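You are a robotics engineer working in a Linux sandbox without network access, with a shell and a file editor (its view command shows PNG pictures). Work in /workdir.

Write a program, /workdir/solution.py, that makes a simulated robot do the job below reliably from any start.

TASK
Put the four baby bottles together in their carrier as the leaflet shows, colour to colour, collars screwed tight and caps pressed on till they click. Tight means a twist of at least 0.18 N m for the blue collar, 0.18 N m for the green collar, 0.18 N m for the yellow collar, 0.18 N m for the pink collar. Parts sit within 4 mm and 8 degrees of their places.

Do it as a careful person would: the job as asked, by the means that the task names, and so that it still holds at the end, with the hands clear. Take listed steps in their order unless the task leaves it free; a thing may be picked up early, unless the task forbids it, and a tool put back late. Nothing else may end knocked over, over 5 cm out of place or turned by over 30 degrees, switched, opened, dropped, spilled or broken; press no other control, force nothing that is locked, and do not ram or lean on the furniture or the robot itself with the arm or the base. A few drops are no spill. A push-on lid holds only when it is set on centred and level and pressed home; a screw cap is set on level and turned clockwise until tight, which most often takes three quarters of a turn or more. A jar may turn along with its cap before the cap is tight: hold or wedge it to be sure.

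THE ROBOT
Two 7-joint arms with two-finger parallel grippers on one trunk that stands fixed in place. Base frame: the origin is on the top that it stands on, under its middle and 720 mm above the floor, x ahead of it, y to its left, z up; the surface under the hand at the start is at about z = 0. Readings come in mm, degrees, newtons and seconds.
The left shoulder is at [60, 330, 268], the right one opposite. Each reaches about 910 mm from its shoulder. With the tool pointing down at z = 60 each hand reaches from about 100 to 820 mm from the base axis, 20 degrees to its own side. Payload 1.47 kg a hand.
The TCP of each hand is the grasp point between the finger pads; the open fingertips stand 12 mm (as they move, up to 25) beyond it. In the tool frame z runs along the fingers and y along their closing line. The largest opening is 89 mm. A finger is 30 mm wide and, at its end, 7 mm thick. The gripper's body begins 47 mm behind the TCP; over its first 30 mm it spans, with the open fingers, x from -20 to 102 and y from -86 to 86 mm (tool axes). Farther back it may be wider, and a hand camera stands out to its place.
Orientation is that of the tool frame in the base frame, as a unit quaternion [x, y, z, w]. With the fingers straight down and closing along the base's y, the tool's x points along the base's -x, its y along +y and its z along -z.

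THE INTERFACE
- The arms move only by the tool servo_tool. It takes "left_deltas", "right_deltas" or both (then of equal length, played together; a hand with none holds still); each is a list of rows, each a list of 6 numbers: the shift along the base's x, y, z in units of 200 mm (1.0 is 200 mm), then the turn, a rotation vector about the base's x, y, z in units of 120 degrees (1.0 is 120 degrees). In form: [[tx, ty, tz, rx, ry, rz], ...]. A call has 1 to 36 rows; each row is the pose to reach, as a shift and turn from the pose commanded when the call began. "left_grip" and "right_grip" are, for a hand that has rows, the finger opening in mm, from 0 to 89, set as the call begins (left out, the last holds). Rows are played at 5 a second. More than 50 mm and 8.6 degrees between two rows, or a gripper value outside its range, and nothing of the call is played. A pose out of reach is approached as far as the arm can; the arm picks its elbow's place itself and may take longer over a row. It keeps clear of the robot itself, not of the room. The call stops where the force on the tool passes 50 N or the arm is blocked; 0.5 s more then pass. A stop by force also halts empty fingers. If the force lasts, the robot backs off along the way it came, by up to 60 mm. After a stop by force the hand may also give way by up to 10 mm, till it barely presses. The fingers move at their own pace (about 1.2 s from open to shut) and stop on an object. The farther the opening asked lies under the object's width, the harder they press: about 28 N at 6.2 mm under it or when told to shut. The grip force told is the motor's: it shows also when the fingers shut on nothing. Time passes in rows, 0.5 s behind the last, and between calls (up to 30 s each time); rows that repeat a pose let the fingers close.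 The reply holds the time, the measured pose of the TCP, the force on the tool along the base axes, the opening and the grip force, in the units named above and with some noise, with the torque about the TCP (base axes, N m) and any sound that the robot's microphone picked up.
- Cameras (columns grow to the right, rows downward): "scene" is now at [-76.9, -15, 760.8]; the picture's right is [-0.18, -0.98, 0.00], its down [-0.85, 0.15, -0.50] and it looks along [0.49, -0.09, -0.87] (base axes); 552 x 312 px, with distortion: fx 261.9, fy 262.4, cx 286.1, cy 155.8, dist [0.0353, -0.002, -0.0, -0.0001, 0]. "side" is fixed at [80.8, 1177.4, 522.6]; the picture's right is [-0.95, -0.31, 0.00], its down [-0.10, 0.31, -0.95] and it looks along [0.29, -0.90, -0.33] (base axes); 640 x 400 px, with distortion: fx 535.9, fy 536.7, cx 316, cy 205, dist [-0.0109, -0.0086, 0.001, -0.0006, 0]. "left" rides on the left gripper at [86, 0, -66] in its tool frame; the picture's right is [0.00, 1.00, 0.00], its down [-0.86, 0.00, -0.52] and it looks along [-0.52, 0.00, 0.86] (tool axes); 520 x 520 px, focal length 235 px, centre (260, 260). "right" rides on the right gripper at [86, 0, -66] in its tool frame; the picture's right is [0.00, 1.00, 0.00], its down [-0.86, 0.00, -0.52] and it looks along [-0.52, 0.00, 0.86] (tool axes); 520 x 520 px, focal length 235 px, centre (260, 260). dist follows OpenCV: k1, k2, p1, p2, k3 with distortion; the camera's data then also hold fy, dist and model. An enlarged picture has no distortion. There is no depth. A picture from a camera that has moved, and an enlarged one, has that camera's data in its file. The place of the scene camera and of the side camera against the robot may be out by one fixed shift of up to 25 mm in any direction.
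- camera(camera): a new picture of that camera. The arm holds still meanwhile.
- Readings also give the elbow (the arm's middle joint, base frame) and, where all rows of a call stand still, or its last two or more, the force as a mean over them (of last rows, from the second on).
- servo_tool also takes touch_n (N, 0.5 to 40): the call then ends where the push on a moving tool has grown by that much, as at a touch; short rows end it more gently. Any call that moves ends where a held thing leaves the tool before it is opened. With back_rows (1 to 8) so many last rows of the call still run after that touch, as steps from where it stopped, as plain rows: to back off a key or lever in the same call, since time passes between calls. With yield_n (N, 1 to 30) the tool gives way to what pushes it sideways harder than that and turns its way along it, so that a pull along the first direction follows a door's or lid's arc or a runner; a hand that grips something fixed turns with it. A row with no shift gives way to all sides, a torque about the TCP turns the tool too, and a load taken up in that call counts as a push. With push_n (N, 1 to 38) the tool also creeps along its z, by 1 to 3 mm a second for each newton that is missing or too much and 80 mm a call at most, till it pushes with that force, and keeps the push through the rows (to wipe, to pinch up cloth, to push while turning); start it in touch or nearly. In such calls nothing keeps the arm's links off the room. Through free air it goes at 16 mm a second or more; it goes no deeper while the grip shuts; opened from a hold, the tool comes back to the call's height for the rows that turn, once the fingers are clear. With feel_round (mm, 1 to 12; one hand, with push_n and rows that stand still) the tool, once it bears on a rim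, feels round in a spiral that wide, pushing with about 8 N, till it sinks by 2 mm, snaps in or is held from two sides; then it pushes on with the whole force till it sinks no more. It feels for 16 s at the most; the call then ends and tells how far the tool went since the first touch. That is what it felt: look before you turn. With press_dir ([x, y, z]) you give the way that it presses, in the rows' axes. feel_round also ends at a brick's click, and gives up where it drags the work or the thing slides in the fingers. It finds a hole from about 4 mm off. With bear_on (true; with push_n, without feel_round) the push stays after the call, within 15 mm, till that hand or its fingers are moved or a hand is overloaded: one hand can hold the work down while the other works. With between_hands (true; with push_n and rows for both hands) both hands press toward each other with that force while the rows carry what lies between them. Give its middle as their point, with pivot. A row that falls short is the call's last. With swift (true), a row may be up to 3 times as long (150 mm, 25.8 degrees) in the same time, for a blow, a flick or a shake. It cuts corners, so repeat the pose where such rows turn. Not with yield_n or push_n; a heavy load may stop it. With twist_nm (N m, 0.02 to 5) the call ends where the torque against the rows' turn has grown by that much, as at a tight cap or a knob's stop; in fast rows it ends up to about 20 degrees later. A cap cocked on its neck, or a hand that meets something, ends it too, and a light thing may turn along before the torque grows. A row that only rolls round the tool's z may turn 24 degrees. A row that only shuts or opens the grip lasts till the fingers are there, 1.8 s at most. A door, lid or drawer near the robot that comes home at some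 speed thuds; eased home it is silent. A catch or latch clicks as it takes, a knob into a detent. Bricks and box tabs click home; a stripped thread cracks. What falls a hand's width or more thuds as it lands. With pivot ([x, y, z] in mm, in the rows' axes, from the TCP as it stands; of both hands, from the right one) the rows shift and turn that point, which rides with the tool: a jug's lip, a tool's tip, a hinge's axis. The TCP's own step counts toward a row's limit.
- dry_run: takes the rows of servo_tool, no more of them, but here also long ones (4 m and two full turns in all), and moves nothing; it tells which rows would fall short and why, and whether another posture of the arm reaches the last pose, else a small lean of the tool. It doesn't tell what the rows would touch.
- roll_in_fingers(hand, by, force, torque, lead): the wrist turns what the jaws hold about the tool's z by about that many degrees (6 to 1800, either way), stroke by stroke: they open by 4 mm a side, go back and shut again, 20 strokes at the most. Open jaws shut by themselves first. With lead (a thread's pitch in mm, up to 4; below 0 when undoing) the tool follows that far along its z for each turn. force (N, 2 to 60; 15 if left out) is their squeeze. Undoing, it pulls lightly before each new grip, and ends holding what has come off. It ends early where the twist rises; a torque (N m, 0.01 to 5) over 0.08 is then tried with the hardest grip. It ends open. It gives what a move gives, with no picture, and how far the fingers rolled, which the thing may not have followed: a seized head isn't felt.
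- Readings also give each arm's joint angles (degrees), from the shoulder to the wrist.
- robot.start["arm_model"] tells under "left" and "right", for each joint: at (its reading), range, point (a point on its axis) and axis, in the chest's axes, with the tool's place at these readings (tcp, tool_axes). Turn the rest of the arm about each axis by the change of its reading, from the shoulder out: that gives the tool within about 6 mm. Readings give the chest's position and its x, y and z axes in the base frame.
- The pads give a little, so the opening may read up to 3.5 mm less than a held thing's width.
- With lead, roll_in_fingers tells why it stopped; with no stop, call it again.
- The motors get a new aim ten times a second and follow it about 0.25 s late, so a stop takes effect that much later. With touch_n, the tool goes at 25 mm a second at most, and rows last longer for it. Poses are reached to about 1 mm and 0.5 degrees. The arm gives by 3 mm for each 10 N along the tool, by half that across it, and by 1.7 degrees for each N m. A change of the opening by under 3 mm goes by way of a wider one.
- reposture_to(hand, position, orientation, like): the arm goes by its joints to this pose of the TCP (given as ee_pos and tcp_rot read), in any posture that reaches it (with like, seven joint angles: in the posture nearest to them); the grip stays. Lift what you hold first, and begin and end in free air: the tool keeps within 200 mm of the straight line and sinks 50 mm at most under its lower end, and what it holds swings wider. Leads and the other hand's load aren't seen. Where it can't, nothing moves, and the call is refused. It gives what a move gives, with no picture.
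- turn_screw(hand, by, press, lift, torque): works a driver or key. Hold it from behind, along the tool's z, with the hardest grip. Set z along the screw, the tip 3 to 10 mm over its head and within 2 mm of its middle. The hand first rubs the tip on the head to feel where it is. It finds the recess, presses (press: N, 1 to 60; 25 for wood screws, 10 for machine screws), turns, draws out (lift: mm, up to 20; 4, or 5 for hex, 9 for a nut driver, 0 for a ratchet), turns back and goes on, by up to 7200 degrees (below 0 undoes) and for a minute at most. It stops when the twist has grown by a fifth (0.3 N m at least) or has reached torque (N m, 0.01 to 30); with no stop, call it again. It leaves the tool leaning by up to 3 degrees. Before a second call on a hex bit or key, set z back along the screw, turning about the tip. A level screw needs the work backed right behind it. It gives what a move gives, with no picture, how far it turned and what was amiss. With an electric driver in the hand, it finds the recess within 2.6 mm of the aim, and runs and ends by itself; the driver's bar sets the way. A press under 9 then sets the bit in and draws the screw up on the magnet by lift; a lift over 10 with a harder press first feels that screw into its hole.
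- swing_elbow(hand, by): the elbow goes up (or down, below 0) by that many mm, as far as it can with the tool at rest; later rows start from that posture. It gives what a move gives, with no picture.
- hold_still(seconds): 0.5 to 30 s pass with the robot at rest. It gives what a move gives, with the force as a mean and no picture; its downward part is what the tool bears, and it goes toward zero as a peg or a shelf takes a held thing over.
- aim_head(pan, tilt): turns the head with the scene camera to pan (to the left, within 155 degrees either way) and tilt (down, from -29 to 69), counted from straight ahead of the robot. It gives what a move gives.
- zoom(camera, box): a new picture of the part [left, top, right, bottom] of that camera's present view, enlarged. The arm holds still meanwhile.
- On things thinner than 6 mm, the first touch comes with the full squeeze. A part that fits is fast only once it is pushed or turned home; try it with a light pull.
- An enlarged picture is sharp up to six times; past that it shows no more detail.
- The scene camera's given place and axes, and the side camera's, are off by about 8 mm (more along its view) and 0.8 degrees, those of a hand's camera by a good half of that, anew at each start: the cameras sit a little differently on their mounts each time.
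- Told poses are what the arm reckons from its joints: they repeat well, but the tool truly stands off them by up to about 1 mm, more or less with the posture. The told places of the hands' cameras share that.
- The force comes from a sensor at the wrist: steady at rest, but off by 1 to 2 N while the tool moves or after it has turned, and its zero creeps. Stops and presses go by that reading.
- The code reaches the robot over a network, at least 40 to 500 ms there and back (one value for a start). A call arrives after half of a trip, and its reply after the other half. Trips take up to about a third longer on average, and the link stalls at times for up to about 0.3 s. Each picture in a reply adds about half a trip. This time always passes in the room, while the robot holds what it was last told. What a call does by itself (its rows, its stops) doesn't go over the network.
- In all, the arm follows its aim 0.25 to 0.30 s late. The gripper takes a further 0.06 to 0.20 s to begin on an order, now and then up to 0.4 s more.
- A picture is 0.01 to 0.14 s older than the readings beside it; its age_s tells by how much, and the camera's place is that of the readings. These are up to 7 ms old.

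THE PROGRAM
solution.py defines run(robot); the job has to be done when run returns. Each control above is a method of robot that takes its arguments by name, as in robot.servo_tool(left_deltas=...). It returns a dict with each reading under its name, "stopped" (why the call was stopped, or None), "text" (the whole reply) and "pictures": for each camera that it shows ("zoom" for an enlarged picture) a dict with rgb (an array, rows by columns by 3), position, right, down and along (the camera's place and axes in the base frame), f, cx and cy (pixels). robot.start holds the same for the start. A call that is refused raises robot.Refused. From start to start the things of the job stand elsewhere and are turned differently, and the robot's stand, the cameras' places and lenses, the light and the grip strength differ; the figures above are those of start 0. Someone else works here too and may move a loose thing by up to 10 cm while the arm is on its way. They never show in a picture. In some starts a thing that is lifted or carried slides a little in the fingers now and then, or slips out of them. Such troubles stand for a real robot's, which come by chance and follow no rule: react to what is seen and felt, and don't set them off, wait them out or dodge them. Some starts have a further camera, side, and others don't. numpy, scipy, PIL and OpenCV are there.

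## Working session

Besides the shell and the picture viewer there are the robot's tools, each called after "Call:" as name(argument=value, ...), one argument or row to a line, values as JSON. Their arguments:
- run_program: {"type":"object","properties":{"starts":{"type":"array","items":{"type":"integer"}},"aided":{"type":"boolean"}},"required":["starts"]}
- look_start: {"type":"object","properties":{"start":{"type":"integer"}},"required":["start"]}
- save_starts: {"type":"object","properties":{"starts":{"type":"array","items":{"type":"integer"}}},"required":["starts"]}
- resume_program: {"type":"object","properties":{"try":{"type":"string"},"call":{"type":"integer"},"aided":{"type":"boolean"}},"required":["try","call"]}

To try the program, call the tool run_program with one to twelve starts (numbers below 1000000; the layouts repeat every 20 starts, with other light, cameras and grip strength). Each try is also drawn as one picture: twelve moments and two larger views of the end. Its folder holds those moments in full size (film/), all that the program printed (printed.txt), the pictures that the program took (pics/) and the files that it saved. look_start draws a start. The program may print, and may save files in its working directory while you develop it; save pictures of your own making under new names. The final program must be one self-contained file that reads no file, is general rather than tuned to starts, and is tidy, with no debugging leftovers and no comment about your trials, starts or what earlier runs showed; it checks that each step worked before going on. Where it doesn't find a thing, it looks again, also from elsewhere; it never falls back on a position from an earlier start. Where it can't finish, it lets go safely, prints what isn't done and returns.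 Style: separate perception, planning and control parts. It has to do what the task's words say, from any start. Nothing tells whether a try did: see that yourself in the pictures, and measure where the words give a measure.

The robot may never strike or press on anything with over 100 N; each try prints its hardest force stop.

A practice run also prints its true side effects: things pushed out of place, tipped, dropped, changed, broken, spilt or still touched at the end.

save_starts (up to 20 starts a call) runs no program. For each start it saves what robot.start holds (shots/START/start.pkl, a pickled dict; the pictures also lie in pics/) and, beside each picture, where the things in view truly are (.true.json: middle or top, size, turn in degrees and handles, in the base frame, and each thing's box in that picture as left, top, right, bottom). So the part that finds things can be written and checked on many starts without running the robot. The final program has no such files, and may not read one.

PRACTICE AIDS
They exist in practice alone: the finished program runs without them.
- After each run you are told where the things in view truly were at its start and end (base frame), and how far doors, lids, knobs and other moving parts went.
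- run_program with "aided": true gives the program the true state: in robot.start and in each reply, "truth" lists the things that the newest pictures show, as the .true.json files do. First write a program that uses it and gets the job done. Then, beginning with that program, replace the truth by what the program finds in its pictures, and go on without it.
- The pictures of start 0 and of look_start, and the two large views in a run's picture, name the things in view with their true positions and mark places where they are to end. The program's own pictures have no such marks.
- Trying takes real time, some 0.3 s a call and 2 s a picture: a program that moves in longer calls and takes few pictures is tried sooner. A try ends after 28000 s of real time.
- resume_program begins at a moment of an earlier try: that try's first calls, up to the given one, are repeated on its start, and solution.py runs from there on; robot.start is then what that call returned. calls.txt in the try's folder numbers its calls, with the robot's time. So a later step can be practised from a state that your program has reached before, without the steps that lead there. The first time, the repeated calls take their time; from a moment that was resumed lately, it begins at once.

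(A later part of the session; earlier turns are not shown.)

Call:
run_program(
  starts=[22,24,30,33,39],
  aided=true,
)

```text
start 22: the program ran to its end; ended at 165 s after 112 calls; force stops 0; side effects: none; picture: runs/018_start22/film.png
truly, at the start (base frame, mm): bottle carrier middle [325.0, -22.0, 15.0], turned -90.0 degrees; blue baby bottle middle [379.0, 285.0, 63.0], turned -105.0 degrees; rubber teat middle [533.0, 426.0, 22.0], turned -51.0 degrees; green baby bottle middle [485.0, 358.0, 55.0], turned 95.0 degrees; rubber teat middle [191.0, 139.0, 22.0], turned -27.0 degrees; yellow baby bottle middle [388.0, 461.0, 55.0], turned -75.0 degrees; rubber teat middle [219.0, 381.0, 30.0], turned 90.0 degrees; pink baby bottle middle [302.0, 381.0, 63.0], turned -90.0 degrees; rubber teat middle [60.0, 183.0, 22.0], turned -100.0 degrees; blue collar middle [237.0, -257.0, 18.0], turned 90.0 degrees; blue bottle cap middle [223.0, -147.0, 23.0], turned -81.0 degrees; green collar middle [453.0, -433.0, 14.0], turned 14.0 degrees; green bottle cap middle [511.0, -268.0, 23.0], turned 158.0 degrees; yellow collar middle [323.0, -348.0, 18.0], turned -97.0 degrees; yellow bottle cap middle [441.0, -38.0, 23.0], turned -104.0 degrees; pink collar middle [429.0, -515.0, 10.0], turned 49.0 degrees
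truly, at the end (base frame, mm): bottle carrier middle [325.0, -22.0, 15.0], turned -90.0 degrees; blue baby bottle middle [379.0, 285.0, 63.0], turned -105.0 degrees; rubber teat middle [533.0, 426.0, 22.0], turned -51.0 degrees; green baby bottle middle [485.0, 358.0, 55.0], turned 95.0 degrees; rubber teat middle [191.0, 139.0, 22.0], turned -27.0 degrees; yellow baby bottle middle [388.0, 461.0, 55.0], turned -75.0 degrees; rubber teat middle [219.0, 381.0, 30.0], turned 90.0 degrees; pink baby bottle middle [302.0, 381.0, 63.0], turned -90.0 degrees; rubber teat middle [60.0, 183.0, 22.0], turned -100.0 degrees; blue collar middle [237.0, -257.0, 18.0], turned 90.0 degrees; blue bottle cap middle [223.0, -147.0, 23.0], turned -81.0 degrees; green collar middle [453.0, -433.0, 14.0], turned 14.0 degrees; green bottle cap middle [511.0, -268.0, 23.0], turned 158.0 degrees; yellow collar middle [323.0, -348.0, 18.0], turned -97.0 degrees; yellow bottle cap middle [441.0, -38.0, 23.0], turned -104.0 degrees; pink collar middle [420.0, -512.0, 10.0], turned 50.0 degrees
Not done: bottle of the blue bottle, bottle of the green bottle, bottle of the yellow bottle, bottle of the pink bottle, teat of the blue bottle, teat of the green bottle, teat of the yellow bottle, teat of the pink bottle, collar of the blue bottle, collar of the green bottle, collar of the yellow bottle, collar of the pink bottle, cap of the blue bottle, cap of the green bottle, cap of the yellow bottle, cap of the pink bottle
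calls 112 pics 36 clock 165 real 246 cpu 15 MB 449 cpus 2

start 24: the program ran to its end; ended at 219 s after 171 calls; force stops 0; side effects: red towel was pushed out of place; picture: runs/018_start24/film.png
truly, at the start (base frame, mm): bottle carrier middle [257.0, 41.0, 15.0], turned -92.0 degrees; blue baby bottle middle [483.0, 328.0, 26.0], turned -96.0 degrees; rubber teat middle [134.0, 189.0, 22.0], turned -175.0 degrees; green baby bottle middle [401.0, 120.0, 55.0], turned 175.0 degrees; rubber teat middle [361.0, 190.0, 22.0], turned 119.0 degrees; yellow baby bottle middle [383.0, 450.0, 63.0], turned -63.0 degrees; rubber teat middle [187.0, 433.0, 30.0], turned 90.0 degrees; pink baby bottle middle [270.0, 433.0, 63.0], turned -90.0 degrees; rubber teat middle [377.0, 288.0, 30.0], turned 97.0 degrees; blue collar middle [387.0, -284.0, 18.0], turned 4.0 degrees; blue bottle cap middle [385.0, 1.0, 23.0], turned -99.0 degrees; green collar middle [269.0, -302.0, 18.0], turned 0.0 degrees; green bottle cap middle [254.0, -374.0, 31.0], turned -88.0 degrees; yellow collar middle [187.0, -373.0, 18.0], turned 90.0 degrees; yellow bottle cap middle [441.0, -429.0, 24.0], turned 72.0 degrees; pink collar middle [178.0, -471.0, 10.0], turned 157.0 degrees
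truly, at the end (base frame, mm): bottle carrier middle [257.0, 41.0, 15.0], turned -92.0 degrees; blue baby bottle middle [483.0, 328.0, 26.0], turned -96.0 degrees; rubber teat middle [134.0, 189.0, 22.0], turned -175.0 degrees; green baby bottle middle [401.0, 120.0, 55.0], turned 175.0 degrees; rubber teat middle [361.0, 190.0, 22.0], turned 119.0 degrees; yellow baby bottle middle [383.0, 450.0, 63.0], turned -63.0 degrees; rubber teat middle [187.0, 433.0, 30.0], turned 90.0 degrees; pink baby bottle middle [270.0, 433.0, 63.0], turned -90.0 degrees; rubber teat middle [377.0, 288.0, 30.0], turned 97.0 degrees; blue collar middle [387.0, -284.0, 18.0], turned 4.0 degrees; blue bottle cap middle [385.0, 1.0, 23.0], turned -99.0 degrees; green collar middle [269.0, -302.0, 18.0], turned 0.0 degrees; green bottle cap middle [254.0, -374.0, 31.0], turned -88.0 degrees; yellow collar middle [187.0, -373.0, 18.0], turned 90.0 degrees; yellow bottle cap middle [439.0, -543.0, 44.0], turned 41.0 degrees; pink collar middle [178.0, -471.0, 10.0], turned 157.0 degrees
Not done: bottle of the blue bottle, bottle of the green bottle, bottle of the yellow bottle, bottle of the pink bottle, teat of the blue bottle, teat of the green bottle, teat of the yellow bottle, teat of the pink bottle, collar of the blue bottle, collar of the green bottle, collar of the yellow bottle, collar of the pink bottle, cap of the blue bottle, cap of the green bottle, cap of the yellow bottle, cap of the pink bottle
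calls 171 pics 56 clock 219 real 402 cpu 21 MB 496 cpus 2

start 30: the program ran to its end; ended at 188 s after 115 calls; force stops 0; side effects: none; picture: runs/018_start30/film.png
truly, at the start (base frame, mm): bottle carrier middle [365.0, -70.0, 15.0], turned -89.0 degrees; blue baby bottle middle [485.0, 66.0, 55.0], turned 39.0 degrees; rubber teat middle [180.0, 203.0, 22.0], turned 164.0 degrees; green baby bottle middle [471.0, -180.0, 55.0], turned -154.0 degrees; rubber teat middle [641.0, 259.0, 22.0], turned -38.0 degrees; yellow baby bottle middle [480.0, 346.0, 63.0], turned -89.0 degrees; rubber teat middle [527.0, 182.0, 18.0], turned -92.0 degrees; pink baby bottle middle [370.0, 333.0, 63.0], turned -90.0 degrees; rubber teat middle [216.0, 67.0, 22.0], turned 125.0 degrees; blue collar middle [287.0, -307.0, 18.0], turned 90.0 degrees; blue bottle cap middle [358.0, -391.0, 31.0], turned 153.0 degrees; green collar middle [418.0, -288.0, 18.0], turned -49.0 degrees; green bottle cap middle [464.0, -29.0, 23.0], turned 61.0 degrees; yellow collar middle [256.0, -205.0, 10.0], turned -52.0 degrees; yellow bottle cap middle [439.0, -490.0, 31.0], turned 68.0 degrees; pink collar middle [443.0, -584.0, 11.0], turned 85.0 degrees
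truly, at the end (base frame, mm): bottle carrier middle [365.0, -70.0, 15.0], turned -89.0 degrees; blue baby bottle middle [485.0, 66.0, 55.0], turned 39.0 degrees; rubber teat middle [180.0, 203.0, 22.0], turned 164.0 degrees; green baby bottle middle [471.0, -180.0, 55.0], turned -154.0 degrees; rubber teat middle [641.0, 259.0, 22.0], turned -38.0 degrees; yellow baby bottle middle [480.0, 346.0, 63.0], turned -89.0 degrees; rubber teat middle [527.0, 182.0, 18.0], turned -92.0 degrees; pink baby bottle middle [370.0, 333.0, 63.0], turned -90.0 degrees; rubber teat middle [216.0, 67.0, 22.0], turned 125.0 degrees; blue collar middle [287.0, -307.0, 18.0], turned 90.0 degrees; blue bottle cap middle [358.0, -391.0, 31.0], turned 153.0 degrees; green collar middle [418.0, -288.0, 18.0], turned -49.0 degrees; green bottle cap middle [464.0, -29.0, 23.0], turned 61.0 degrees; yellow collar middle [256.0, -205.0, 10.0], turned -52.0 degrees; yellow bottle cap middle [439.0, -490.0, 31.0], turned 68.0 degrees; pink collar middle [436.0, -585.0, 10.0], turned 84.0 degrees
Not done: bottle of the blue bottle, bottle of the green bottle, bottle of the yellow bottle, bottle of the pink bottle, teat of the blue bottle, teat of the green bottle, teat of the yellow bottle, teat of the pink bottle, collar of the blue bottle, collar of the green bottle, collar of the yellow bottle, collar of the pink bottle, cap of the blue bottle, cap of the green bottle, cap of the yellow bottle, cap of the pink bottle
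calls 115 pics 36 clock 188 real 270 cpu 12 MB 449 cpus 2

start 33: the program ran to its end; ended at 274 s after 169 calls; force stops 0; side effects: bb green collar on the floor; red towel on the floor; red towel was pushed out of place; picture: runs/018_start33/film.png
truly, at the start (base frame, mm): bottle carrier middle [359.0, 13.0, 15.0], turned -90.0 degrees; blue baby bottle middle [486.0, 24.0, 55.0], turned 62.0 degrees; rubber teat middle [366.0, 336.0, 30.0], turned 91.0 degrees; green baby bottle middle [438.0, 398.0, 63.0], turned 9.0 degrees; rubber teat middle [482.0, 320.0, 30.0], turned -94.0 degrees; yellow baby bottle middle [631.0, 323.0, 55.0], turned -98.0 degrees; rubber teat middle [282.0, 417.0, 30.0], turned 91.0 degrees; pink baby bottle middle [365.0, 419.0, 63.0], turned -89.0 degrees; rubber teat middle [185.0, 368.0, 22.0], turned 7.0 degrees; blue collar middle [287.0, -207.0, 18.0], turned 90.0 degrees; blue bottle cap middle [385.0, -214.0, 31.0], turned -39.0 degrees; green collar middle [535.0, -447.0, 13.0], turned -136.0 degrees; green bottle cap middle [476.0, -127.0, 23.0], turned -149.0 degrees; yellow collar middle [581.0, -205.0, 10.0], turned -125.0 degrees; yellow bottle cap middle [369.0, -365.0, 31.0], turned -72.0 degrees; pink collar middle [187.0, -120.0, 10.0], turned -113.0 degrees
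truly, at the end (base frame, mm): bottle carrier middle [359.0, 13.0, 15.0], turned -90.0 degrees; blue baby bottle middle [486.0, 24.0, 55.0], turned 62.0 degrees; rubber teat middle [366.0, 336.0, 30.0], turned 91.0 degrees; green baby bottle middle [438.0, 398.0, 63.0], turned 9.0 degrees; rubber teat middle [482.0, 320.0, 30.0], turned -94.0 degrees; yellow baby bottle middle [631.0, 323.0, 55.0], turned -98.0 degrees; rubber teat middle [282.0, 417.0, 30.0], turned 91.0 degrees; pink baby bottle middle [365.0, 419.0, 63.0], turned -89.0 degrees; rubber teat middle [185.0, 368.0, 22.0], turned 7.0 degrees; blue collar middle [287.0, -207.0, 18.0], turned 90.0 degrees; blue bottle cap middle [385.0, -214.0, 31.0], turned -39.0 degrees; green collar middle [555.0, -827.0, -701.0], turned 171.0 degrees; green bottle cap middle [476.0, -127.0, 23.0], turned -149.0 degrees; yellow collar middle [581.0, -205.0, 10.0], turned -125.0 degrees; yellow bottle cap middle [369.0, -365.0, 31.0], turned -72.0 degrees; pink collar middle [187.0, -120.0, 10.0], turned -113.0 degrees
len(s.table.ground.towel.cells)} box {(s.table.ground.towel.cells.min(0) + s.table.ground.towel.cells.max(0)) / 2}")
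                                                                                                                                                        ~~~~~~~~~~~~~~~~~~~~~~~~~~~~~~^^^
    return umr_minimum(a, axis, None, out, keepdims, initial, where)
ValueError: zero-size array to reduction operation minimum which has no identity

calls 169 pics 56 clock 273 real 465 cpu 22 MB 465 cpus 2

start 39: the program ran to its end; ended at 212 s after 137 calls; force stops 0; side effects: none; picture: runs/018_start39/film.png
truly, at the start (base frame, mm): bottle carrier middle [370.0, -70.0, 15.0], turned -90.0 degrees; blue baby bottle middle [456.0, 207.0, 63.0], turned 145.0 degrees; rubber teat middle [574.0, 402.0, 22.0], turned -95.0 degrees; green baby bottle middle [480.0, -61.0, 55.0], turned -98.0 degrees; rubber teat middle [558.0, 265.0, 22.0], turned 38.0 degrees; yellow baby bottle middle [232.0, 65.0, 55.0], turned 104.0 degrees; rubber teat middle [173.0, 135.0, 22.0], turned 108.0 degrees; pink baby bottle middle [370.0, 333.0, 63.0], turned -90.0 degrees; rubber teat middle [462.0, 71.0, 22.0], turned -93.0 degrees; blue collar middle [486.0, -276.0, 15.0], turned -23.0 degrees; blue bottle cap middle [563.0, -329.0, 23.0], turned -5.0 degrees; green collar middle [416.0, -468.0, 18.0], turned 4.0 degrees; green bottle cap middle [262.0, -229.0, 23.0], turned 97.0 degrees; yellow collar middle [399.0, -603.0, 10.0], turned 83.0 degrees; yellow bottle cap middle [374.0, -277.0, 31.0], turned 1.0 degrees; pink bottle cap middle [509.0, -464.0, 27.0], turned 67.0 degrees
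truly, at the end (base frame, mm): bottle carrier middle [370.0, -70.0, 15.0], turned -90.0 degrees; blue baby bottle middle [456.0, 207.0, 63.0], turned 145.0 degrees; rubber teat middle [574.0, 402.0, 22.0], turned -95.0 degrees; green baby bottle middle [480.0, -61.0, 55.0], turned -98.0 degrees; rubber teat middle [558.0, 265.0, 22.0], turned 38.0 degrees; yellow baby bottle middle [232.0, 65.0, 55.0], turned 104.0 degrees; rubber teat middle [173.0, 135.0, 22.0], turned 108.0 degrees; pink baby bottle middle [370.0, 333.0, 63.0], turned -90.0 degrees; rubber teat middle [462.0, 71.0, 22.0], turned -93.0 degrees; blue collar middle [486.0, -276.0, 15.0], turned -23.0 degrees; blue bottle cap middle [563.0, -329.0, 23.0], turned -5.0 degrees; green collar middle [416.0, -468.0, 18.0], turned 4.0 degrees; green bottle cap middle [262.0, -229.0, 23.0], turned 97.0 degrees; yellow collar middle [399.0, -603.0, 10.0], turned 83.0 degrees; yellow bottle cap middle [374.0, -277.0, 31.0], turned 1.0 degrees; pink collar middle [564.0, -559.0, 25.0], turned -1.0 degrees
Not done: bottle of the blue bottle, bottle of the green bottle, bottle of the yellow bottle, bottle of the pink bottle, teat of the blue bottle, teat of the green bottle, teat of the yellow bottle, teat of the pink bottle, collar of the blue bottle, collar of the green bottle, collar of the yellow bottle, collar of the pink bottle, cap of the blue bottle, cap of the green bottle, cap of the yellow bottle, cap of the pink bottle
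calls 137 pics 40 clock 212 real 363 cpu 13 MB 421 cpus 2
```

```bash
cd /workdir && ls && wc -l src/* && cat mk.sh build.sh && cat dev.py
```

```text
build.sh
built.py
dev.py
exp
layouts.pkl
lg
mk.sh
pics
pv
runs
shots
sm
solution.py
src
start0
tools.py
view
   527 src/a_models.py
   304 src/b_fit.py
   119 src/c_find.py
   181 src/d_find.py
   379 src/e_plan.py
   159 src/f_control.py
   557 src/g_job.py
     9 src/shapes.txt
  2235 total
#!/bin/bash
# development build: program + logging wrapper; optional argument: a file of extra code
cd /workdir && ./build.sh && python - "$1" <<'PY'
import sys, ast
t=open('built.py').read()+open('dev.py').read().replace('#EXTRA\n',open(sys.argv[1]).read() if sys.argv[1] else '')
ast.parse(t); open('solution.py','w').write(t)
PY
wc -l built.py; python -m pyflakes built.py 2>/dev/null
#!/bin/bash
cd /workdir
python - <<'PY'
import glob
t=''.join(open(f).read() for f in sorted(glob.glob('src/[a-z]_*.py')))
t=t.replace('#SHAPES\n',open('src/shapes.txt').read())
open('built.py','w').write(t.rstrip()+'\n')
PY


# ---------------------------------------------------------------- development wrapper
import pickle as _pk, time as _tm, traceback as _tb, os as _os, resource as _rs
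np.set_printoptions(precision=1, suppress=True, linewidth=220)
_log = open("log.txt", "w", buffering=1)
_S = {"n": 0, "truth": [], "clock": 0.0, "rec": [], "pic": 0}
def _L(*a): print(f"#{_S['n']} [{_S['clock']:.0f}]", *a, file=_log)
class _Proxy:
    def __init__(s, r): s._r = r; s.start = r.start; s.Refused = r.Refused
    def __getattr__(s, name):
        f = getattr(s._r, name)
        def call(**kw):
            if _S["clock"] > _MAXCLOCK or _S.get("mishaps", 0) > _MAXMISHAPS: raise _Abort
            _S["n"] += 1
            try: r = f(**kw)
            except Exception as x: _L(name, "REFUSED", x); raise
            _S["clock"] = r.get("clock", _S["clock"])
            if r.get("truth") and name in ("camera", "zoom"): _S["truth"] = r["truth"]
            if name == "dry_run":
                if "fall short" in r["text"]: _L("  dry", r["text"][:300])
            elif name in ("camera", "zoom"): _S["pic"] += 1; _L("  " + name, _S["pic"])
            else:
                h = kw.get("hand") or ("left" if "left_deltas" in kw else "right")
                P = Pose(np.array(r[h + "_ee_pos"]), Rotation.from_quat(r[h + "_tcp_rot"]).as_matrix())
                extra = [l for l in r["text"].split("\n") if not l.startswith(("left_", "right_", "chest", "head", "clock", "left joints", "right joints", "truth"))]
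                _L("  ", h[0], len(kw.get(h + "_deltas", [])), {k: (round(v, 2) if isinstance(v, float) else v) for k, v in kw.items() if "deltas" not in k and k not in ("position", "orientation", "like", "hand")}, "" if name == "servo_tool" else name, P.position, P.attitude.round(0), "F", r[h + "_contact_force"], "Mz", r[h + "_moment"][2], "w", r[h + "_gripper_width"], "q", np.round(r[h + "_joint angles"]).astype(int), " | ".join(e.split(";")[0].replace("the force on the tool changed by as much as was asked", "touch").replace(f" ({h} hand)", "") for e in extra if not e.startswith("stops so far"))[:200])
            return r
        return call
def _true(part):
    key = {"bottle": part.colour + " baby", "teat": "teat", "collar": part.colour + " collar", "cap": part.colour + " bottle cap"}[part.kind]
    c = [t for t in _S["truth"] if key in t["name"]]
    if not c: return ""
    t = min(c, key=lambda t: np.linalg.norm(part.middle - t["centre"]))
    return f"ERR {part.middle - t['centre']} tilt {t['tilt']}"
def _P(p): return f"{p.name} {p.middle} t{p.tilt:.1f} {_true(p)}" if p else "None"
def _wrap(cls, name, before=None, after=None):
    f = getattr(cls, name)
    def g(*a, **k):
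        if before: _L(name, before(*a, **k))
        r = f(*a, **k)
        if after: _L(name, "->", after(r, *a, **k))
        return r
    setattr(cls, name, g)
_close = fit_closely
def fit_closely(v, guess, others, stiffness):
    r = _close(v, guess, others, stiffness)
    _S["rec"].append(dict(n=_S["n"], pic=_S["pic"], tcp=v.tool[0], opening=v.opening, lens=dict(vars(v.lens)), guess=guess, result=r, others=list(others), stiffness=stiffness, steps=(), truth=_S["truth"]))
    e = weigh([v], r, others, 1.0)
    _L("close", f"snug {snugness(v, r, others):.2f} score {e.score:.2f}/{e.points}", _P(r), "moved", r.middle - guess.middle)
    return r
def _lean(g): return np.degrees(np.arctan2(g.held.axis[0], -g.held.axis[2]))
_wrap(Scout, "survey", None, lambda r, s: f"carrier {s.table.carrier.origin} {bearing(s.table.carrier.frame[:,0]):.1f} leaflet {s.table.leaflet.origin} missing {s.table.missing()} " + str([(h, a.lens.error[:3], np.degrees(a.lens.error[3:])) for h, a in s.mover.arms.items()]) + "".join("\n      " + _P(p) for p in s.table.loose if p.tilt > 6))
_wrap(GripPlanner, "next_transfer", None, lambda r, *a: r and f"{r.hand} {_P(r.part)} lean {_lean(r.grip):.0f} cost {r.pick.cost:.1f} open {r.pick.opening} goal {r.goal.middle} t{r.goal.tilt:.0f}")
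_wrap(Scout, "examine_held", None, lambda r, s, arm, v: f"{r} origin {arm.grip.held.origin} lean {_lean(arm.grip):.1f} roll {np.degrees(arm.grip.held.axis[1]):.1f}")
_wrap(Mover, "straighten", lambda s, arm: f"{arm.hand} drift {s._drift(arm):.0f}", lambda r, *a: r)
_wrap(Scout, "examine_seat", None, lambda r, s, arm, v, c: f"{getattr(r,'score',r):.2f} carrier {s.table.carrier.origin} {bearing(s.table.carrier.frame[:,0]):.1f} " + (_P(s.table.stacks[c][0]) if s.table.stacks[c] else str(s.table.carrier.well(c))))
_wrap(Scout, "search", lambda s, near=None: f"{s.table.missing()} {near}", lambda r, s, near=None: f"{s.table.missing()} {_P(s.table.loose[-1]) if s.table.loose else ''}")
_wrap(Scout, "_find", None, lambda r, s, v, w, g, oc=True: f"{len(v)} views, gone {[p.name for p in g]} " + ("; ".join(f"{x.score:.2f} {_P(x.part)}" for x in r) if len(w) < 8 else str([round(float(x.score), 2) for x in r])))
_wrap(Scout, "_refind_carrier", None, lambda r, s, v: f"{r} {s.table.carrier.origin}")
_wrap(Scout, "trace_towel", None, lambda r, s: f"{len(r)} views, middle {s.table.ground.towel.middle} cells {len(s.table.ground.towel.cells)} box {(s.table.ground.towel.cells.min(0) + s.table.ground.towel.cells.max(0)) / 2}")
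_wrap(Scout, "_calibrate", None, lambda r, s, h: f"{h} {s.table.carrier.origin} {[round(weigh([v], s.table.carrier, (), 1.5).score, 2) for v in r]}")
_wrap(GripPlanner, "fold", lambda s, place, shift: f"{place} {shift}", lambda r, *a: r and f"{r[0]} {r[1].position} {r[1].attitude}")
class _Abort(Exception): pass
_mi = Mishap.__init__
def _minit(s, *a):
    _mi(s, *a); _L("MISHAP", *a); _S["mishaps"] = _S.get("mishaps", 0) + 1
Mishap.__init__ = _minit
class _Pickler(_pk.Pickler):
    def persistent_id(s, o):
        if isinstance(o, type) and globals().get(o.__name__) is o and o.__module__ == Pose.__module__: return o.__name__
        if isinstance(o, _Proxy): return "robot"
def _save(fitter):
    with open(f"state_{_S['n']}.pkl", "wb") as f: _Pickler(f).dump(fitter)
def _load(path, robot):
    class U(_pk.Unpickler):
        def persistent_load(s, name): return robot if name == "robot" else globals()[name]
    return U(open(path, "rb")).load()
for _name in ("fit", "tighten", "press_cap"):
    _wrap(Fitter, _name, lambda s, *a: (_save(s), a)[1])
_RESUME = None; _MAXCLOCK = 1100; _MAXMISHAPS = 8
def _experiment(fitter): assemble(fitter.table, fitter)
#EXTRA
_run = run
def run(robot):
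    t0 = _tm.time()
    try:
        if _RESUME:
            _S["n"] = int(_RESUME.split("_")[-1][:-4]); _S["clock"] = robot.start["clock"]
            _experiment(_load(_RESUME, _Proxy(robot)))
        else: _run(_Proxy(robot))
    except _Abort: print("ABORTED by the development limits")
    except Exception: _L(_tb.format_exc()); print(_tb.format_exc()[-600:])
    def plain(x):
        if isinstance(x, (Part, Carrier, Leaflet)): return (type(x).__name__, {k: v for k, v in vars(x).items() if not (k == "frame" and isinstance(x, Part))})
        return [plain(y) for y in x] if isinstance(x, list) else x
    _pk.dump([{k: plain(v) for k, v in r.items()} for r in _S["rec"]], open("fits.pkl", "wb"))
    print(f"calls {_S['n']} pics {_S['pic']} clock {_S['clock']:.0f} real {_tm.time() - t0:.0f} cpu {_tm.process_time():.0f} MB {_rs.getrusage(0).ru_maxrss // 1024} cpus {_os.cpu_count()}")
```

```bash
cd /workdir && cat src/g_job.py
```

```text
# ======================================================================================
# The job
# ======================================================================================

VANTAGES = (((330, 230, 330), 0, 8), ((420, 180, 330), 75, 0), ((400, 400, 330), 80, 5),
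            ((400, 280, 330), 190, -8), ((380, 190, 300), 270, 0), ((280, 520, 330), 265, 0))
PARKING = ((180, 560, 350), 242, 0)


def on_side(hand, position, yaw, pitch):
    """A pose given for the left hand, mirrored for the right one."""
    side = 1 if hand == "left" else -1
    return Pose.facing(np.multiply(position, [1, side, 1]), side * yaw, 0, pitch)


def around(part, margin):
    """Points that enclose the part with a margin."""
    surface = part.surface()
    return surface + margin * unit(surface - part.middle)


class Mover:
    """Moves one arm at a time over the table, while the other waits at the side."""

    def __init__(self, robot, table, chains):
        readings = dict(robot.start)
        self.arms = {hand: Arm(robot, hand, readings) for hand in HANDS}
        self.planner = RoutePlanner(table, chains)
        self.parked = set()

    def use(self, hand):
        for other in set(HANDS) - {hand}:
            self.park(other)
        self.parked.discard(hand)
        return self.arms[hand]

    def park(self, hand):
        if hand not in self.parked and not self.travel(self.arms[hand], on_side(hand, *PARKING)):
            raise Mishap(f"the {hand} arm finds no way to the side")
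        self.parked.add(hand)

    def travel(self, arm, goal, opening=None, then=()):
        """Go to goal by a clear way, provided that the poses after it are in reach too; tells whether it went."""
        if not arm.grip and self._drift(arm) > 45:
            self.straighten(arm)
        return (self._go(arm, goal, opening, then)
                or self._drift(arm) > 15 and self.straighten(arm) and self._go(arm, goal, opening, then))

    def _go(self, arm, goal, opening=None, then=()):
        widest = max(arm.opening, opening or 0)
        routes = self.planner.routes(arm.hand, arm.pose, arm.joints, goal, widest, arm.grip and arm.grip.held)
        for route in islice(routes, 4):
            if arm.can_follow([*route, *then]):
                arm.follow(route, opening)
                return True
        return False

    def _usual_posture(self, arm):
        joints, reached = self.planner.chains[arm.hand].solve([arm.pose])
        return joints[0] if reached[0] else arm.joints

    def _drift(self, arm):
        """How far the elbow has wandered from where the plans expect it."""
        return abs(arm.joints - self._usual_posture(arm))[2]

    def straighten(self, arm):
        """Bring the arm back to its usual posture, high over the table; tells whether that was possible."""
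        base, pose = self.planner.chains[arm.hand].base, arm.pose
        offset = (pose.position - base) * [1, 1, 0]
        height = 390 if arm.grip else 310
        high = Pose.facing(base + np.clip(np.linalg.norm(offset), 280, 520) * unit(offset) + height * UP, pose.attitude[0])
        if not self._go(arm, high):
            return False
        with suppress(Mishap):
            arm.take_posture(self._usual_posture(arm))
        return self._drift(arm) < 15


class Scout:
    """Finds the things on the table and keeps their places up to date."""
    CLEAR = {"bottle": 0.5, "teat": 0.36, "collar": 0.6, "cap": 0.6}

    def __init__(self, table, mover):
        self.table, self.mover = table, mover
        self.random = np.random.default_rng(0)
        self.disproved = []

    def _tour(self, hands=("right", "left"), scatter=0.0):
        """Bring the hands to places from which they see the table; yields a picture from each."""
        for hand, (position, yaw, pitch) in product(hands, VANTAGES):
            arm, stray = self.mover.use(hand), scatter * self.random.uniform(-1, 1, 4)
            if self.mover.travel(arm, on_side(hand, position + stray[:3] * [70, 70, 30], yaw + 20 * stray[3], pitch),
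                                 None if arm.grip else 88):
                yield arm, arm.look()

    def _circle(self, place, hand=None):
        """Bring a hand, by default the nearer one, over a place from several sides; yields a picture from each."""
        arm = self.mover.use(hand or HANDS[int(place[1] < 0)])
        base = self.mover.planner.chains[arm.hand].base
        azimuth, radius = bearing(place - base), np.linalg.norm((place - base)[:2])
        yaws = azimuth + np.array([305, 225, 135, 55])
        for yaw in yaws if arm.joints[6] * np.sign(base[1]) > 0 else yaws[::-1]:
            for reach in np.clip(radius, 260, 640) - np.array([0, 80, 160]):
                pose = Pose.facing(base + reach * heading(azimuth) - 40 * heading(yaw) + 220 * UP, yaw)
                if self.mover.travel(arm, pose, 88):
                    yield arm, arm.look()
                    break

    def survey(self):
        """Look the table over, set the cameras right by the carrier, and find all the things."""
        table, views = self.table, []
        for scatter in (0.0, 0.3, 0.6):
            views += [view for _, view in self._tour(scatter=scatter)]
            for arm in self.mover.arms.values():
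                arm.lens.wood = wood_tone([view.picture for view in views if view.lens is arm.lens])
            for view in views:
                view.recolour()
            table.carrier = find_carrier(views)
            if table.carrier:
                break
        else:
            raise Mishap("the carrier is nowhere to be seen")
        table.ground = Ground(views)
        table.leaflet = find_leaflet(views, table.ground)
        for hand in HANDS:
            views += self._calibrate(hand)
        for view in views:
            view.remount()
        table.ground = Ground(views)
        table.leaflet = find_leaflet(views, table.ground)
        self._take_stock(views + self.trace_towel(), 0.0, on_carrier=False)

    def _calibrate(self, hand):
        """Set that hand's camera right by the carrier; gives the wide pictures taken for it."""
        table = self.table
        for _ in range(3):
            rims = np.array([table.carrier.well(colour) + 55 * heading(a) for colour in COLOURS for a in range(0, 360, 90)])
            views = [view for arm, wide in self._circle(table.carrier.middle, hand) for view in (wide, arm.zoom(rims))]
            self.mover.arms[hand].lens.error = np.zeros(6)
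            table.carrier = calibrate(views, find_carrier(views[::2]) or table.carrier)
            if views and min(weigh([view], table.carrier, (), 1.5).score for view in views) > 0.35:
                break
        return views[::2]

    def trace_towel(self):
        """Look at the towel from all sides to tell what it covers; gives the pictures."""
        ground = self.table.ground
        views = [view for _, view in self._circle(ground.towel.middle)] if len(ground.towel.cells) else []
        if views:
            ground.towel = Towel(views, self.table.parts())
        return views

    def look_under_towel(self):
        """After the towel has been moved: find where it lies now and what has come to light."""
        self._take_stock(self.trace_towel(), 0.7)

    def search(self, near=None):
        """Look for the parts that are missing: round the given place first, then all over the table."""
        if not self.table.missing():
            return
        views = []
        for _, view in in_turn(self._circle(near) if near is not None else (), self._tour(scatter=1.0)):
            views.append(view)
            self._take_stock(views[-8:], 0.9 if len(views) < 3 else 0.7)
            if not self.table.missing():
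                return
        self._take_stock(views, 0.0)

    def _take_stock(self, views, strictness, on_carrier=True):
        """Look in the pictures for the parts that are missing or are no longer where they were."""
        table = self.table
        if self._gone(views, table.carrier):
            self._refind_carrier(views)
        gone = [part for part in table.loose if self._gone(views, part)]
        wanted = table.missing() + [(part.kind, part.colour) for part in gone]
        for sighting in self._find(views, wanted, gone, on_carrier) if wanted else []:
            part, clarity = sighting.part, sighting.score / self.CLEAR[sighting.part.kind]
            former = [old for old in table.loose if old in gone and old.name == part.name]
            doubted = any(old.name == part.name and overlapping(old, part) for old in self.disproved)
            if (part.kind, part.colour) in table.missing():
                table.loose += [part] if clarity > (1.0 if doubted else strictness) else []
            elif former and clarity > 0.9:
                table.loose[table.loose.index(former[0])] = part

    def _find(self, views, wanted, gone, on_carrier=True):
        table = self.table

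        def allowed(spot):
            beside_carrier = table.carrier.distance(spot[None] * [1, 1, 0])[0] > 0
            return table.leaflet.distance(spot[None])[0] > -5 and (on_carrier or beside_carrier)

        seats = [replace(table.seat(kind, well), colour=paint) for (kind, paint), well in product(set(wanted), COLOURS)
                 if on_carrier and len(table.stacks[well]) == KINDS.index(kind)]
        return PartSearch(views, table.ground, table.things(*gone), allowed).find(wanted, seats)

    def _gone(self, views, body):
        """Whether the pictures show the body's place well, and no sign of it."""
        evidence = weigh(best_views(views, body.middle, 3), body, self.table.things(body), 2.5)
        return evidence.points > 20 and evidence.outline < 0.15

    def _refind_carrier(self, views):
        table, carrier = self.table, find_carrier(views)
        if carrier:
            carrier = fit_body(views, carrier, (), ON_TABLE, (1.5, 1.0))
        if carrier and carrier.colours == table.carrier.colours and weigh(views, carrier, (), 1.5).score > 0.3:
            table.move_carrier(carrier)
            return True
        return False

    def examine(self, arm, part):
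        """Take a close look at a loose part and round it; gives the part as it now is, or None."""
        table = self.table
        close, wide = arm.zoom(around(part, 18)), arm.look()
        table.loose.remove(part)
        seen = self._make_out(close, part, fit_any_way)
        if not seen:
            sightings = self._find([close, wide], [(part.kind, part.colour)], [])
            clear = [s.part for s in sightings if s.score > 0.8 * self.CLEAR[part.kind]]
            seen = next(filter(None, in_turn((self._make_out(close, s.part, fit_any_way) for s in sightings), clear)), None)
        if not seen:
            self.disproved.append(part)
            self.search(part.middle)
            return None
        seen = (seen.upright() if seen.tilt < 2 else seen).above_table()
        table.loose.append(seen)
        self._take_stock([wide], 1.0)
        return seen if seen in table.loose else None

    def _make_out(self, view, guess, fit):
        """The part near the guess that a close picture shows beyond doubt, or None."""
        others = self.table.things(guess)
        part = fit(view, guess, others, looseness(5, 5))
        plain = weigh([view], part, others, 1.0)
        sure = snugness(view, part, others) > SNUG - 0.03 and plain.score > 0.6 * self.CLEAR[part.kind] and plain.points > 20
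        return part if sure else None

    def examine_held(self, arm, view):
        """Find how the part really sits in the fingers; tells whether the picture showed that."""
        pose = arm.pose
        part = fit_closely(view, pose.to_base(arm.grip.held), (), looseness([4, 1.2, 5], [1.5, 8, 1.5], pose.rotation))
        if snugness(view, part, ()) < SNUG - 0.03:
            return False
        arm.grip = replace(arm.grip, held=pose.to_tool(part))
        return True

    def examine_seat(self, arm, view, colour):
        """Correct the places of the carrier and of what stands in that colour's well."""
        table = self.table
        held = [arm.pose.to_base(arm.grip.held)] if arm.grip else []
        others = table.parts() + held
        carrier = fit_body([view], table.carrier, others, looseness([4, 4, 0.05], [0.05, 0.05, 1.0]), (1.5, 1.0, 0.6, 0.4))
        evidence = weigh([view], carrier, others, 1.0)
        if evidence.score < 0.25:
            views = in_turn([arm.look()], (view for _, view in self._tour([arm.hand])))
            if not any(self._refind_carrier([view]) for view in views):
                raise Mishap("the carrier is nowhere to be seen")
            return evidence
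        table.move_carrier(carrier)
        stack = table.stacks[colour]
        if stack:
            bottle = fit_body([view], stack[0], table.things(stack[0]) + held, looseness([1.2, 1.2, 0.3], 0.3), (0.7, 0.4, 0.3))
            stack[:] = [part.moved(np.eye(3), (bottle.middle - stack[0].middle) * [1, 1, 0]) for part in stack]
        return evidence

    def check_top(self, arm, colour):
        """Make sure by a close look that the top part in that colour's well sits as it should."""
        table, expected = self.table, self.table.stacks[colour][-1]
        view = arm.zoom(around(expected, 18))
        for fit in (fit_closely, fit_any_way):
            seen = self._make_out(view, expected, fit)
            if seen and seen.sits_at(expected):
                return
        table.unseat(colour)
        table.loose += [seen] if seen else []
        raise Mishap(f"the {expected.name} does not sit in its place")


class Fitter:
    """Picks parts up, seats them, screws collars tight and presses caps on."""
    TIGHT = 0.18
    TRIES = np.array([[0, 0, 0], [0, 0, 0], [1, 0, 0], [-1, 0, 0], [0, 1, 0], [0, -1, 0]])
    LEEWAY = {"bottle": 3.5, "teat": 2.0, "collar": 2.0, "cap": 1.5}

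    def __init__(self, table, chains, mover, scout):
        self.table, self.mover, self.scout = table, mover, scout
        self.planner = GripPlanner(table, chains)

    def fit(self, kind, colour):
        """Do one step of the leaflet for one bottle."""
        clicked = len(self.table.stacks[colour]) == KINDS.index(kind) and self.seat(kind, colour)
        if kind == "collar":
            self.tighten(colour)
        if kind == "cap" and not clicked:
            self.press_cap(colour)
        self.table.settle(kind, colour)

    def seat(self, kind, colour):
        """Bring the part to that colour's well, if need be by way of another place; tells whether it clicked."""
        table, sort = self.table, Table.sort(kind, colour)
        for _ in range(12):
            if not any((part.kind, part.colour) == sort for part in table.loose):
                self.scout.search()
            seat = table.seat(kind, colour)
            part = min((p for p in table.loose if (p.kind, p.colour) == sort),
                       key=lambda p: np.linalg.norm(p.middle - seat.middle), default=None)
            if not part:
                raise Mishap(f"the {seat.name} is not to be seen")
            if part.sits_at(seat):
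                table.loose.remove(part)
                table.stacks[colour].append(seat)
                return False
            transfer = self.planner.next_transfer(part, seat)
            if not transfer:
                raise Mishap(f"there is no way to take the {seat.name}")
            arm = self.mover.use(transfer.hand)
            if self.pick(arm, transfer):
                if transfer.goal is seat:
                    return self.insert(arm, kind, colour)
                self.set_down(arm, transfer.goal)
        raise Mishap(f"the {kind} for the {colour} bottle is not to be got hold of")

    def pick(self, arm, transfer):
        """Take the part, unless it is out of reach or a close look calls for a new plan; tells whether it did."""
        grip, (_, planned, opening) = transfer.grip, transfer.pick
        if not self.mover.travel(arm, planned.backed(STAND_OFF), opening, then=[planned]):
            self.planner.shun(arm.hand, planned)
            return False
        part = self.scout.examine(arm, transfer.part)
        pose = part and grip.near(part, planned.rotation)
        if not pose or (pose.apart(planned) > (9, 8)).any():
            return False
        arm.follow([pose.backed(STAND_OFF - 10)])
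        arm.feel(pose, 5)
        if arm.pose.apart(pose)[0] > 4:
            self.planner.shun(arm.hand, pose)
            arm.follow([pose.backed(STAND_OFF)])
            return False
        self.table.loose.remove(part)
        arm.set_opening(0)
        arm.grip = grip
        arm.check_grip()
        arm.follow([arm.pose.raised(25)])
        return True

    def fold_towel(self, place, shift):
        """Pinch the towel near place, lift that piece and lay it down that much farther on."""
        plan = self.planner.fold(place, shift)
        if not plan:
            raise Mishap("the towel is not to be got hold of")
        hand, pose = plan
        arm = self.mover.use(hand)
        self.planner.shun(hand, pose)
        if self.mover.travel(arm, pose.raised(FOLD), PINCH, then=[pose]):
            arm.feel(pose.raised(-3), 5)
            arm.pinch()
            arm.rise(40)
            over = Pose(pose.position + shift, pose.rotation)
            arm.follow([pose.raised(FOLD), over.raised(FOLD)])
            arm.feel(over.raised(FOLD / 2), 3)
            arm.set_opening(PINCH + 10)
            arm.follow([over.raised(FOLD + 40)])
            self.scout.look_under_towel()

    def _hover(self, arm, goal):
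        """Carry the held part over goal; gives the stance from which it is to be left there."""
        for _ in range(4):
            stance = self.planner.stance(arm.hand, arm.grip, goal)
            if not stance:
                break
            if self.mover.travel(arm, stance.pose.raised(LEAD_IN[goal.kind]), then=[stance.pose]):
                return stance
            self.planner.shun(arm.hand, stance.pose)
        raise Mishap(f"there is no way to put the {goal.name} down")

    @staticmethod
    def _let_go(arm, opening):
        arm.grip = None
        arm.set_opening(opening)
        arm.follow([arm.pose.backed(STAND_OFF)])

    def set_down(self, arm, goal):
        """Leave the held part on the table."""
        stance = self._hover(arm, goal)
        self.scout.examine_held(arm, arm.zoom(around(arm.pose.to_base(arm.grip.held), 14)))
        pose = arm.grip.near(goal, stance.pose.rotation)
        arm.follow([pose.raised(20)])
        arm.feel(pose.raised(-5 - goal.lowest), 3, stride=3)
        part = arm.pose.to_base(arm.grip.held)
        self.table.loose.append(part.raised(-part.lowest))
        self._let_go(arm, stance.opening)

    def insert(self, arm, kind, colour):
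        """Set the held part in its place and let go of it; tells whether it clicked."""
        table, lead_in = self.table, LEAD_IN[kind]
        arm.clicked = False
        for aside in self.TRIES:
            stance = self._hover(arm, table.seat(kind, colour))
            well = table.carrier.well(colour) + [45 * heading(a) for a in range(0, 360, 45)]
            view = arm.zoom(np.r_[around(arm.pose.to_base(arm.grip.held), 10), well])
            self.scout.examine_held(arm, view)
            if self.scout.examine_seat(arm, view, colour).score < 0.25:
                continue
            seat = table.seat(kind, colour)
            pose = arm.grip.near(seat, stance.pose.rotation)
            if (pose.apart(stance.pose) > (10, 8)).any():
                continue
            pose = Pose(pose.position + about(UP, pose.attitude[0]) @ aside * self.LEEWAY[kind], pose.rotation)
            arm.follow([pose.raised(lead_in - 5)])
            arm.feel(pose.raised(-2.5), 5, stride=5)
            if arm.pose.position[2] - pose.position[2] < 2.5:
                break
            arm.follow([pose.raised(lead_in)])
        else:
            raise Mishap(f"the {kind} does not go into its place on the {colour} bottle")
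        if kind == "cap" and not arm.clicked:
            arm.feel(pose.raised(-10), 12, stride=2)
        table.stacks[colour].append(seat)
        self._let_go(arm, stance.opening)
        self.scout.check_top(arm, colour)
        return arm.clicked

    def _come_over(self, part, tcp, opening):
        """Bring a hand straight over the part; gives the arm, its pose at tcp and how far it can turn from there."""
        for _ in range(3):
            stroke = self.planner.stroke(part, tcp, opening)
            if not stroke:
                break
            hand, pose, degrees = stroke
            arm = self.mover.use(hand)
            if self.mover.travel(arm, pose.raised(40), opening, then=[pose]):
                return arm, pose, degrees
            self.planner.shun(hand, pose)
        raise Mishap(f"the {part.name} cannot be reached from above")

    def tighten(self, colour):
        """Run the collar down, stroke by stroke; then bear on it hard, which wedges the bottle in its well, and twist."""
        stack = self.table.stacks[colour]
        over_foot = 12.0 + finger_reach(43.0)
        home = stack[0].origin[2] + Table.HOME["collar"] + over_foot
        arm, start, sweep = self._come_over(stack[2], stack[2].at(over_foot), 58)
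        height, slips = np.inf, 0
        for _ in range(int(1500 / max(sweep, 100)) + 3):
            self._take_ring(arm, start)
            idle, last = arm.twist, height < home + 2.5
            push = 33 if last else 20
            arm.bear_down(start.position + min(slips, 3) * self.table.carrier.frame[:, 0], push)
            limit = max(self.TIGHT + 0.08 - (arm.twist - idle), 0.1)
            turned, stopped = arm.turn(min(sweep, 150) if last else sweep, 12 if last else 20, push_n=push, twist_nm=limit)
            height, slips = arm.pose.position[2], slips + last
            start = start.raised(height - start.position[2])
            stack[2] = replace(stack[2], origin=start.position - over_foot * UP)
            resisted = "torque" in (stopped or "")
            if resisted and height > home + 3.5:
                turned += arm.turn(-turned, push_n=10)[0]
            arm.set_opening(58)
            arm.rise(36)
            if resisted and height < home + 2.5:
                arm.follow([arm.pose.raised(30)])
                return
            arm.turn(-turned)
            arm.follow([start.raised(10)])
        raise Mishap(f"the {stack[2].name} does not get tight")

    @staticmethod
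    def _take_ring(arm, pose):
        """Shut the fingers on the collar's upper ring, so that their tips stand over its shoulder."""
        for _ in range(4):
            arm.feel(pose.raised(1.0), 5)
            arm.set_opening(0)
            width = arm.opening
            if 40 < width < 45.5:
                return
            arm.set_opening(58)
            pose = pose.raised(-3.0 if width < 40 else 2.5)
        raise Mishap("the collar's ring is not to be felt")

    def press_cap(self, colour):
        """Press on the cap's top with the fingertips, harder each time, till it clicks."""
        cap = self.table.stacks[colour][3]
        arm, top, _ = self._come_over(cap, cap.at(cap.shape.height + finger_reach(12)), 12)
        arm.clicked = False
        for force in (20, 30, 38):
            arm.feel(top.raised(-20), force, stride=2)
            arm.follow([top.raised(12)])
            if arm.clicked:
                break
        arm.follow([top.raised(40)], 63)
        self.scout.check_top(arm, colour)
        if not arm.clicked:
            print(f"The {cap.name} sits level and has been pressed hard, but no click was heard.")

    def recover(self):
        """After a mishap: put down what is still held, get clear, and find what has been lost."""
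        for arm in (arm for hand, arm in self.mover.arms.items() if hand not in self.mover.parked):
            if arm.holding:
                with suppress(Mishap):
                    self._set_aside(arm)
            if arm.holding:
                with suppress(Mishap):
                    arm.feel(arm.pose.raised(-arm.pose.to_base(arm.grip.held).lowest - 5), 3)
            place = arm.pose.position
            with suppress(Mishap):
                self._let_go(arm, max(arm.opening, arm.grip.width + 12 if arm.grip else 0))
            with suppress(Mishap):
                self.scout.search(place)

    def _set_aside(self, arm):
        """Leave the held part at a free place: upright if the grip allows, else as it is."""
        part = arm.pose.to_base(arm.grip.held)
        for axis, spot in product((UP, part.axis), self.planner.free_spots(part)):
            goal = replace(part, origin=spot, axis=axis).above_table()
            goal = goal.raised(arm.grip.fall(goal))
            if self.planner.stance(arm.hand, arm.grip, goal):
                return self.set_down(arm, goal)


def assemble(table, fitter):
    """Work through the leaflet's steps, each for all four bottles, taking up again whatever goes wrong."""
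    setbacks = Counter()

    def due(step):
        kind, colour = step
        before = all((earlier, colour) in table.done for earlier in KINDS[:KINDS.index(kind)])
        return before and step not in table.done and setbacks[step] < 6

    def turn(step):
        kind, colour = step
        toward_supply = table.carrier.well(colour)[1] * (1 if kind in ("bottle", "teat") else -1)
        return KINDS.index(kind), setbacks[step] // 2, toward_supply

    while step := min(filter(due, product(KINDS, COLOURS)), key=turn, default=None):
        try:
            fitter.fit(*step)
        except Mishap as mishap:
            print(f"Setback: {mishap}.")
            setbacks[step] += 1
            fitter.recover()


def run(robot):
    table = Table()
    chains = {hand: Chain(robot.start["arm_model"][hand], robot.start["chest position"]) for hand in HANDS}
    mover = Mover(robot, table, chains)
    scout = Scout(table, mover)
    fitter = Fitter(table, chains, mover, scout)
    try:
        scout.survey()
        assemble(table, fitter)
    except Mishap as mishap:
        print(f"Stopping: {mishap}.")
    for hand in HANDS:
        with suppress(Mishap):
            mover.park(hand)
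    undone = [f"{kind} of the {colour} bottle" for kind, colour in product(KINDS, COLOURS) if (kind, colour) not in table.done]
    print("Not done: " + ", ".join(undone) if undone else "All four bottles are put together.")
```

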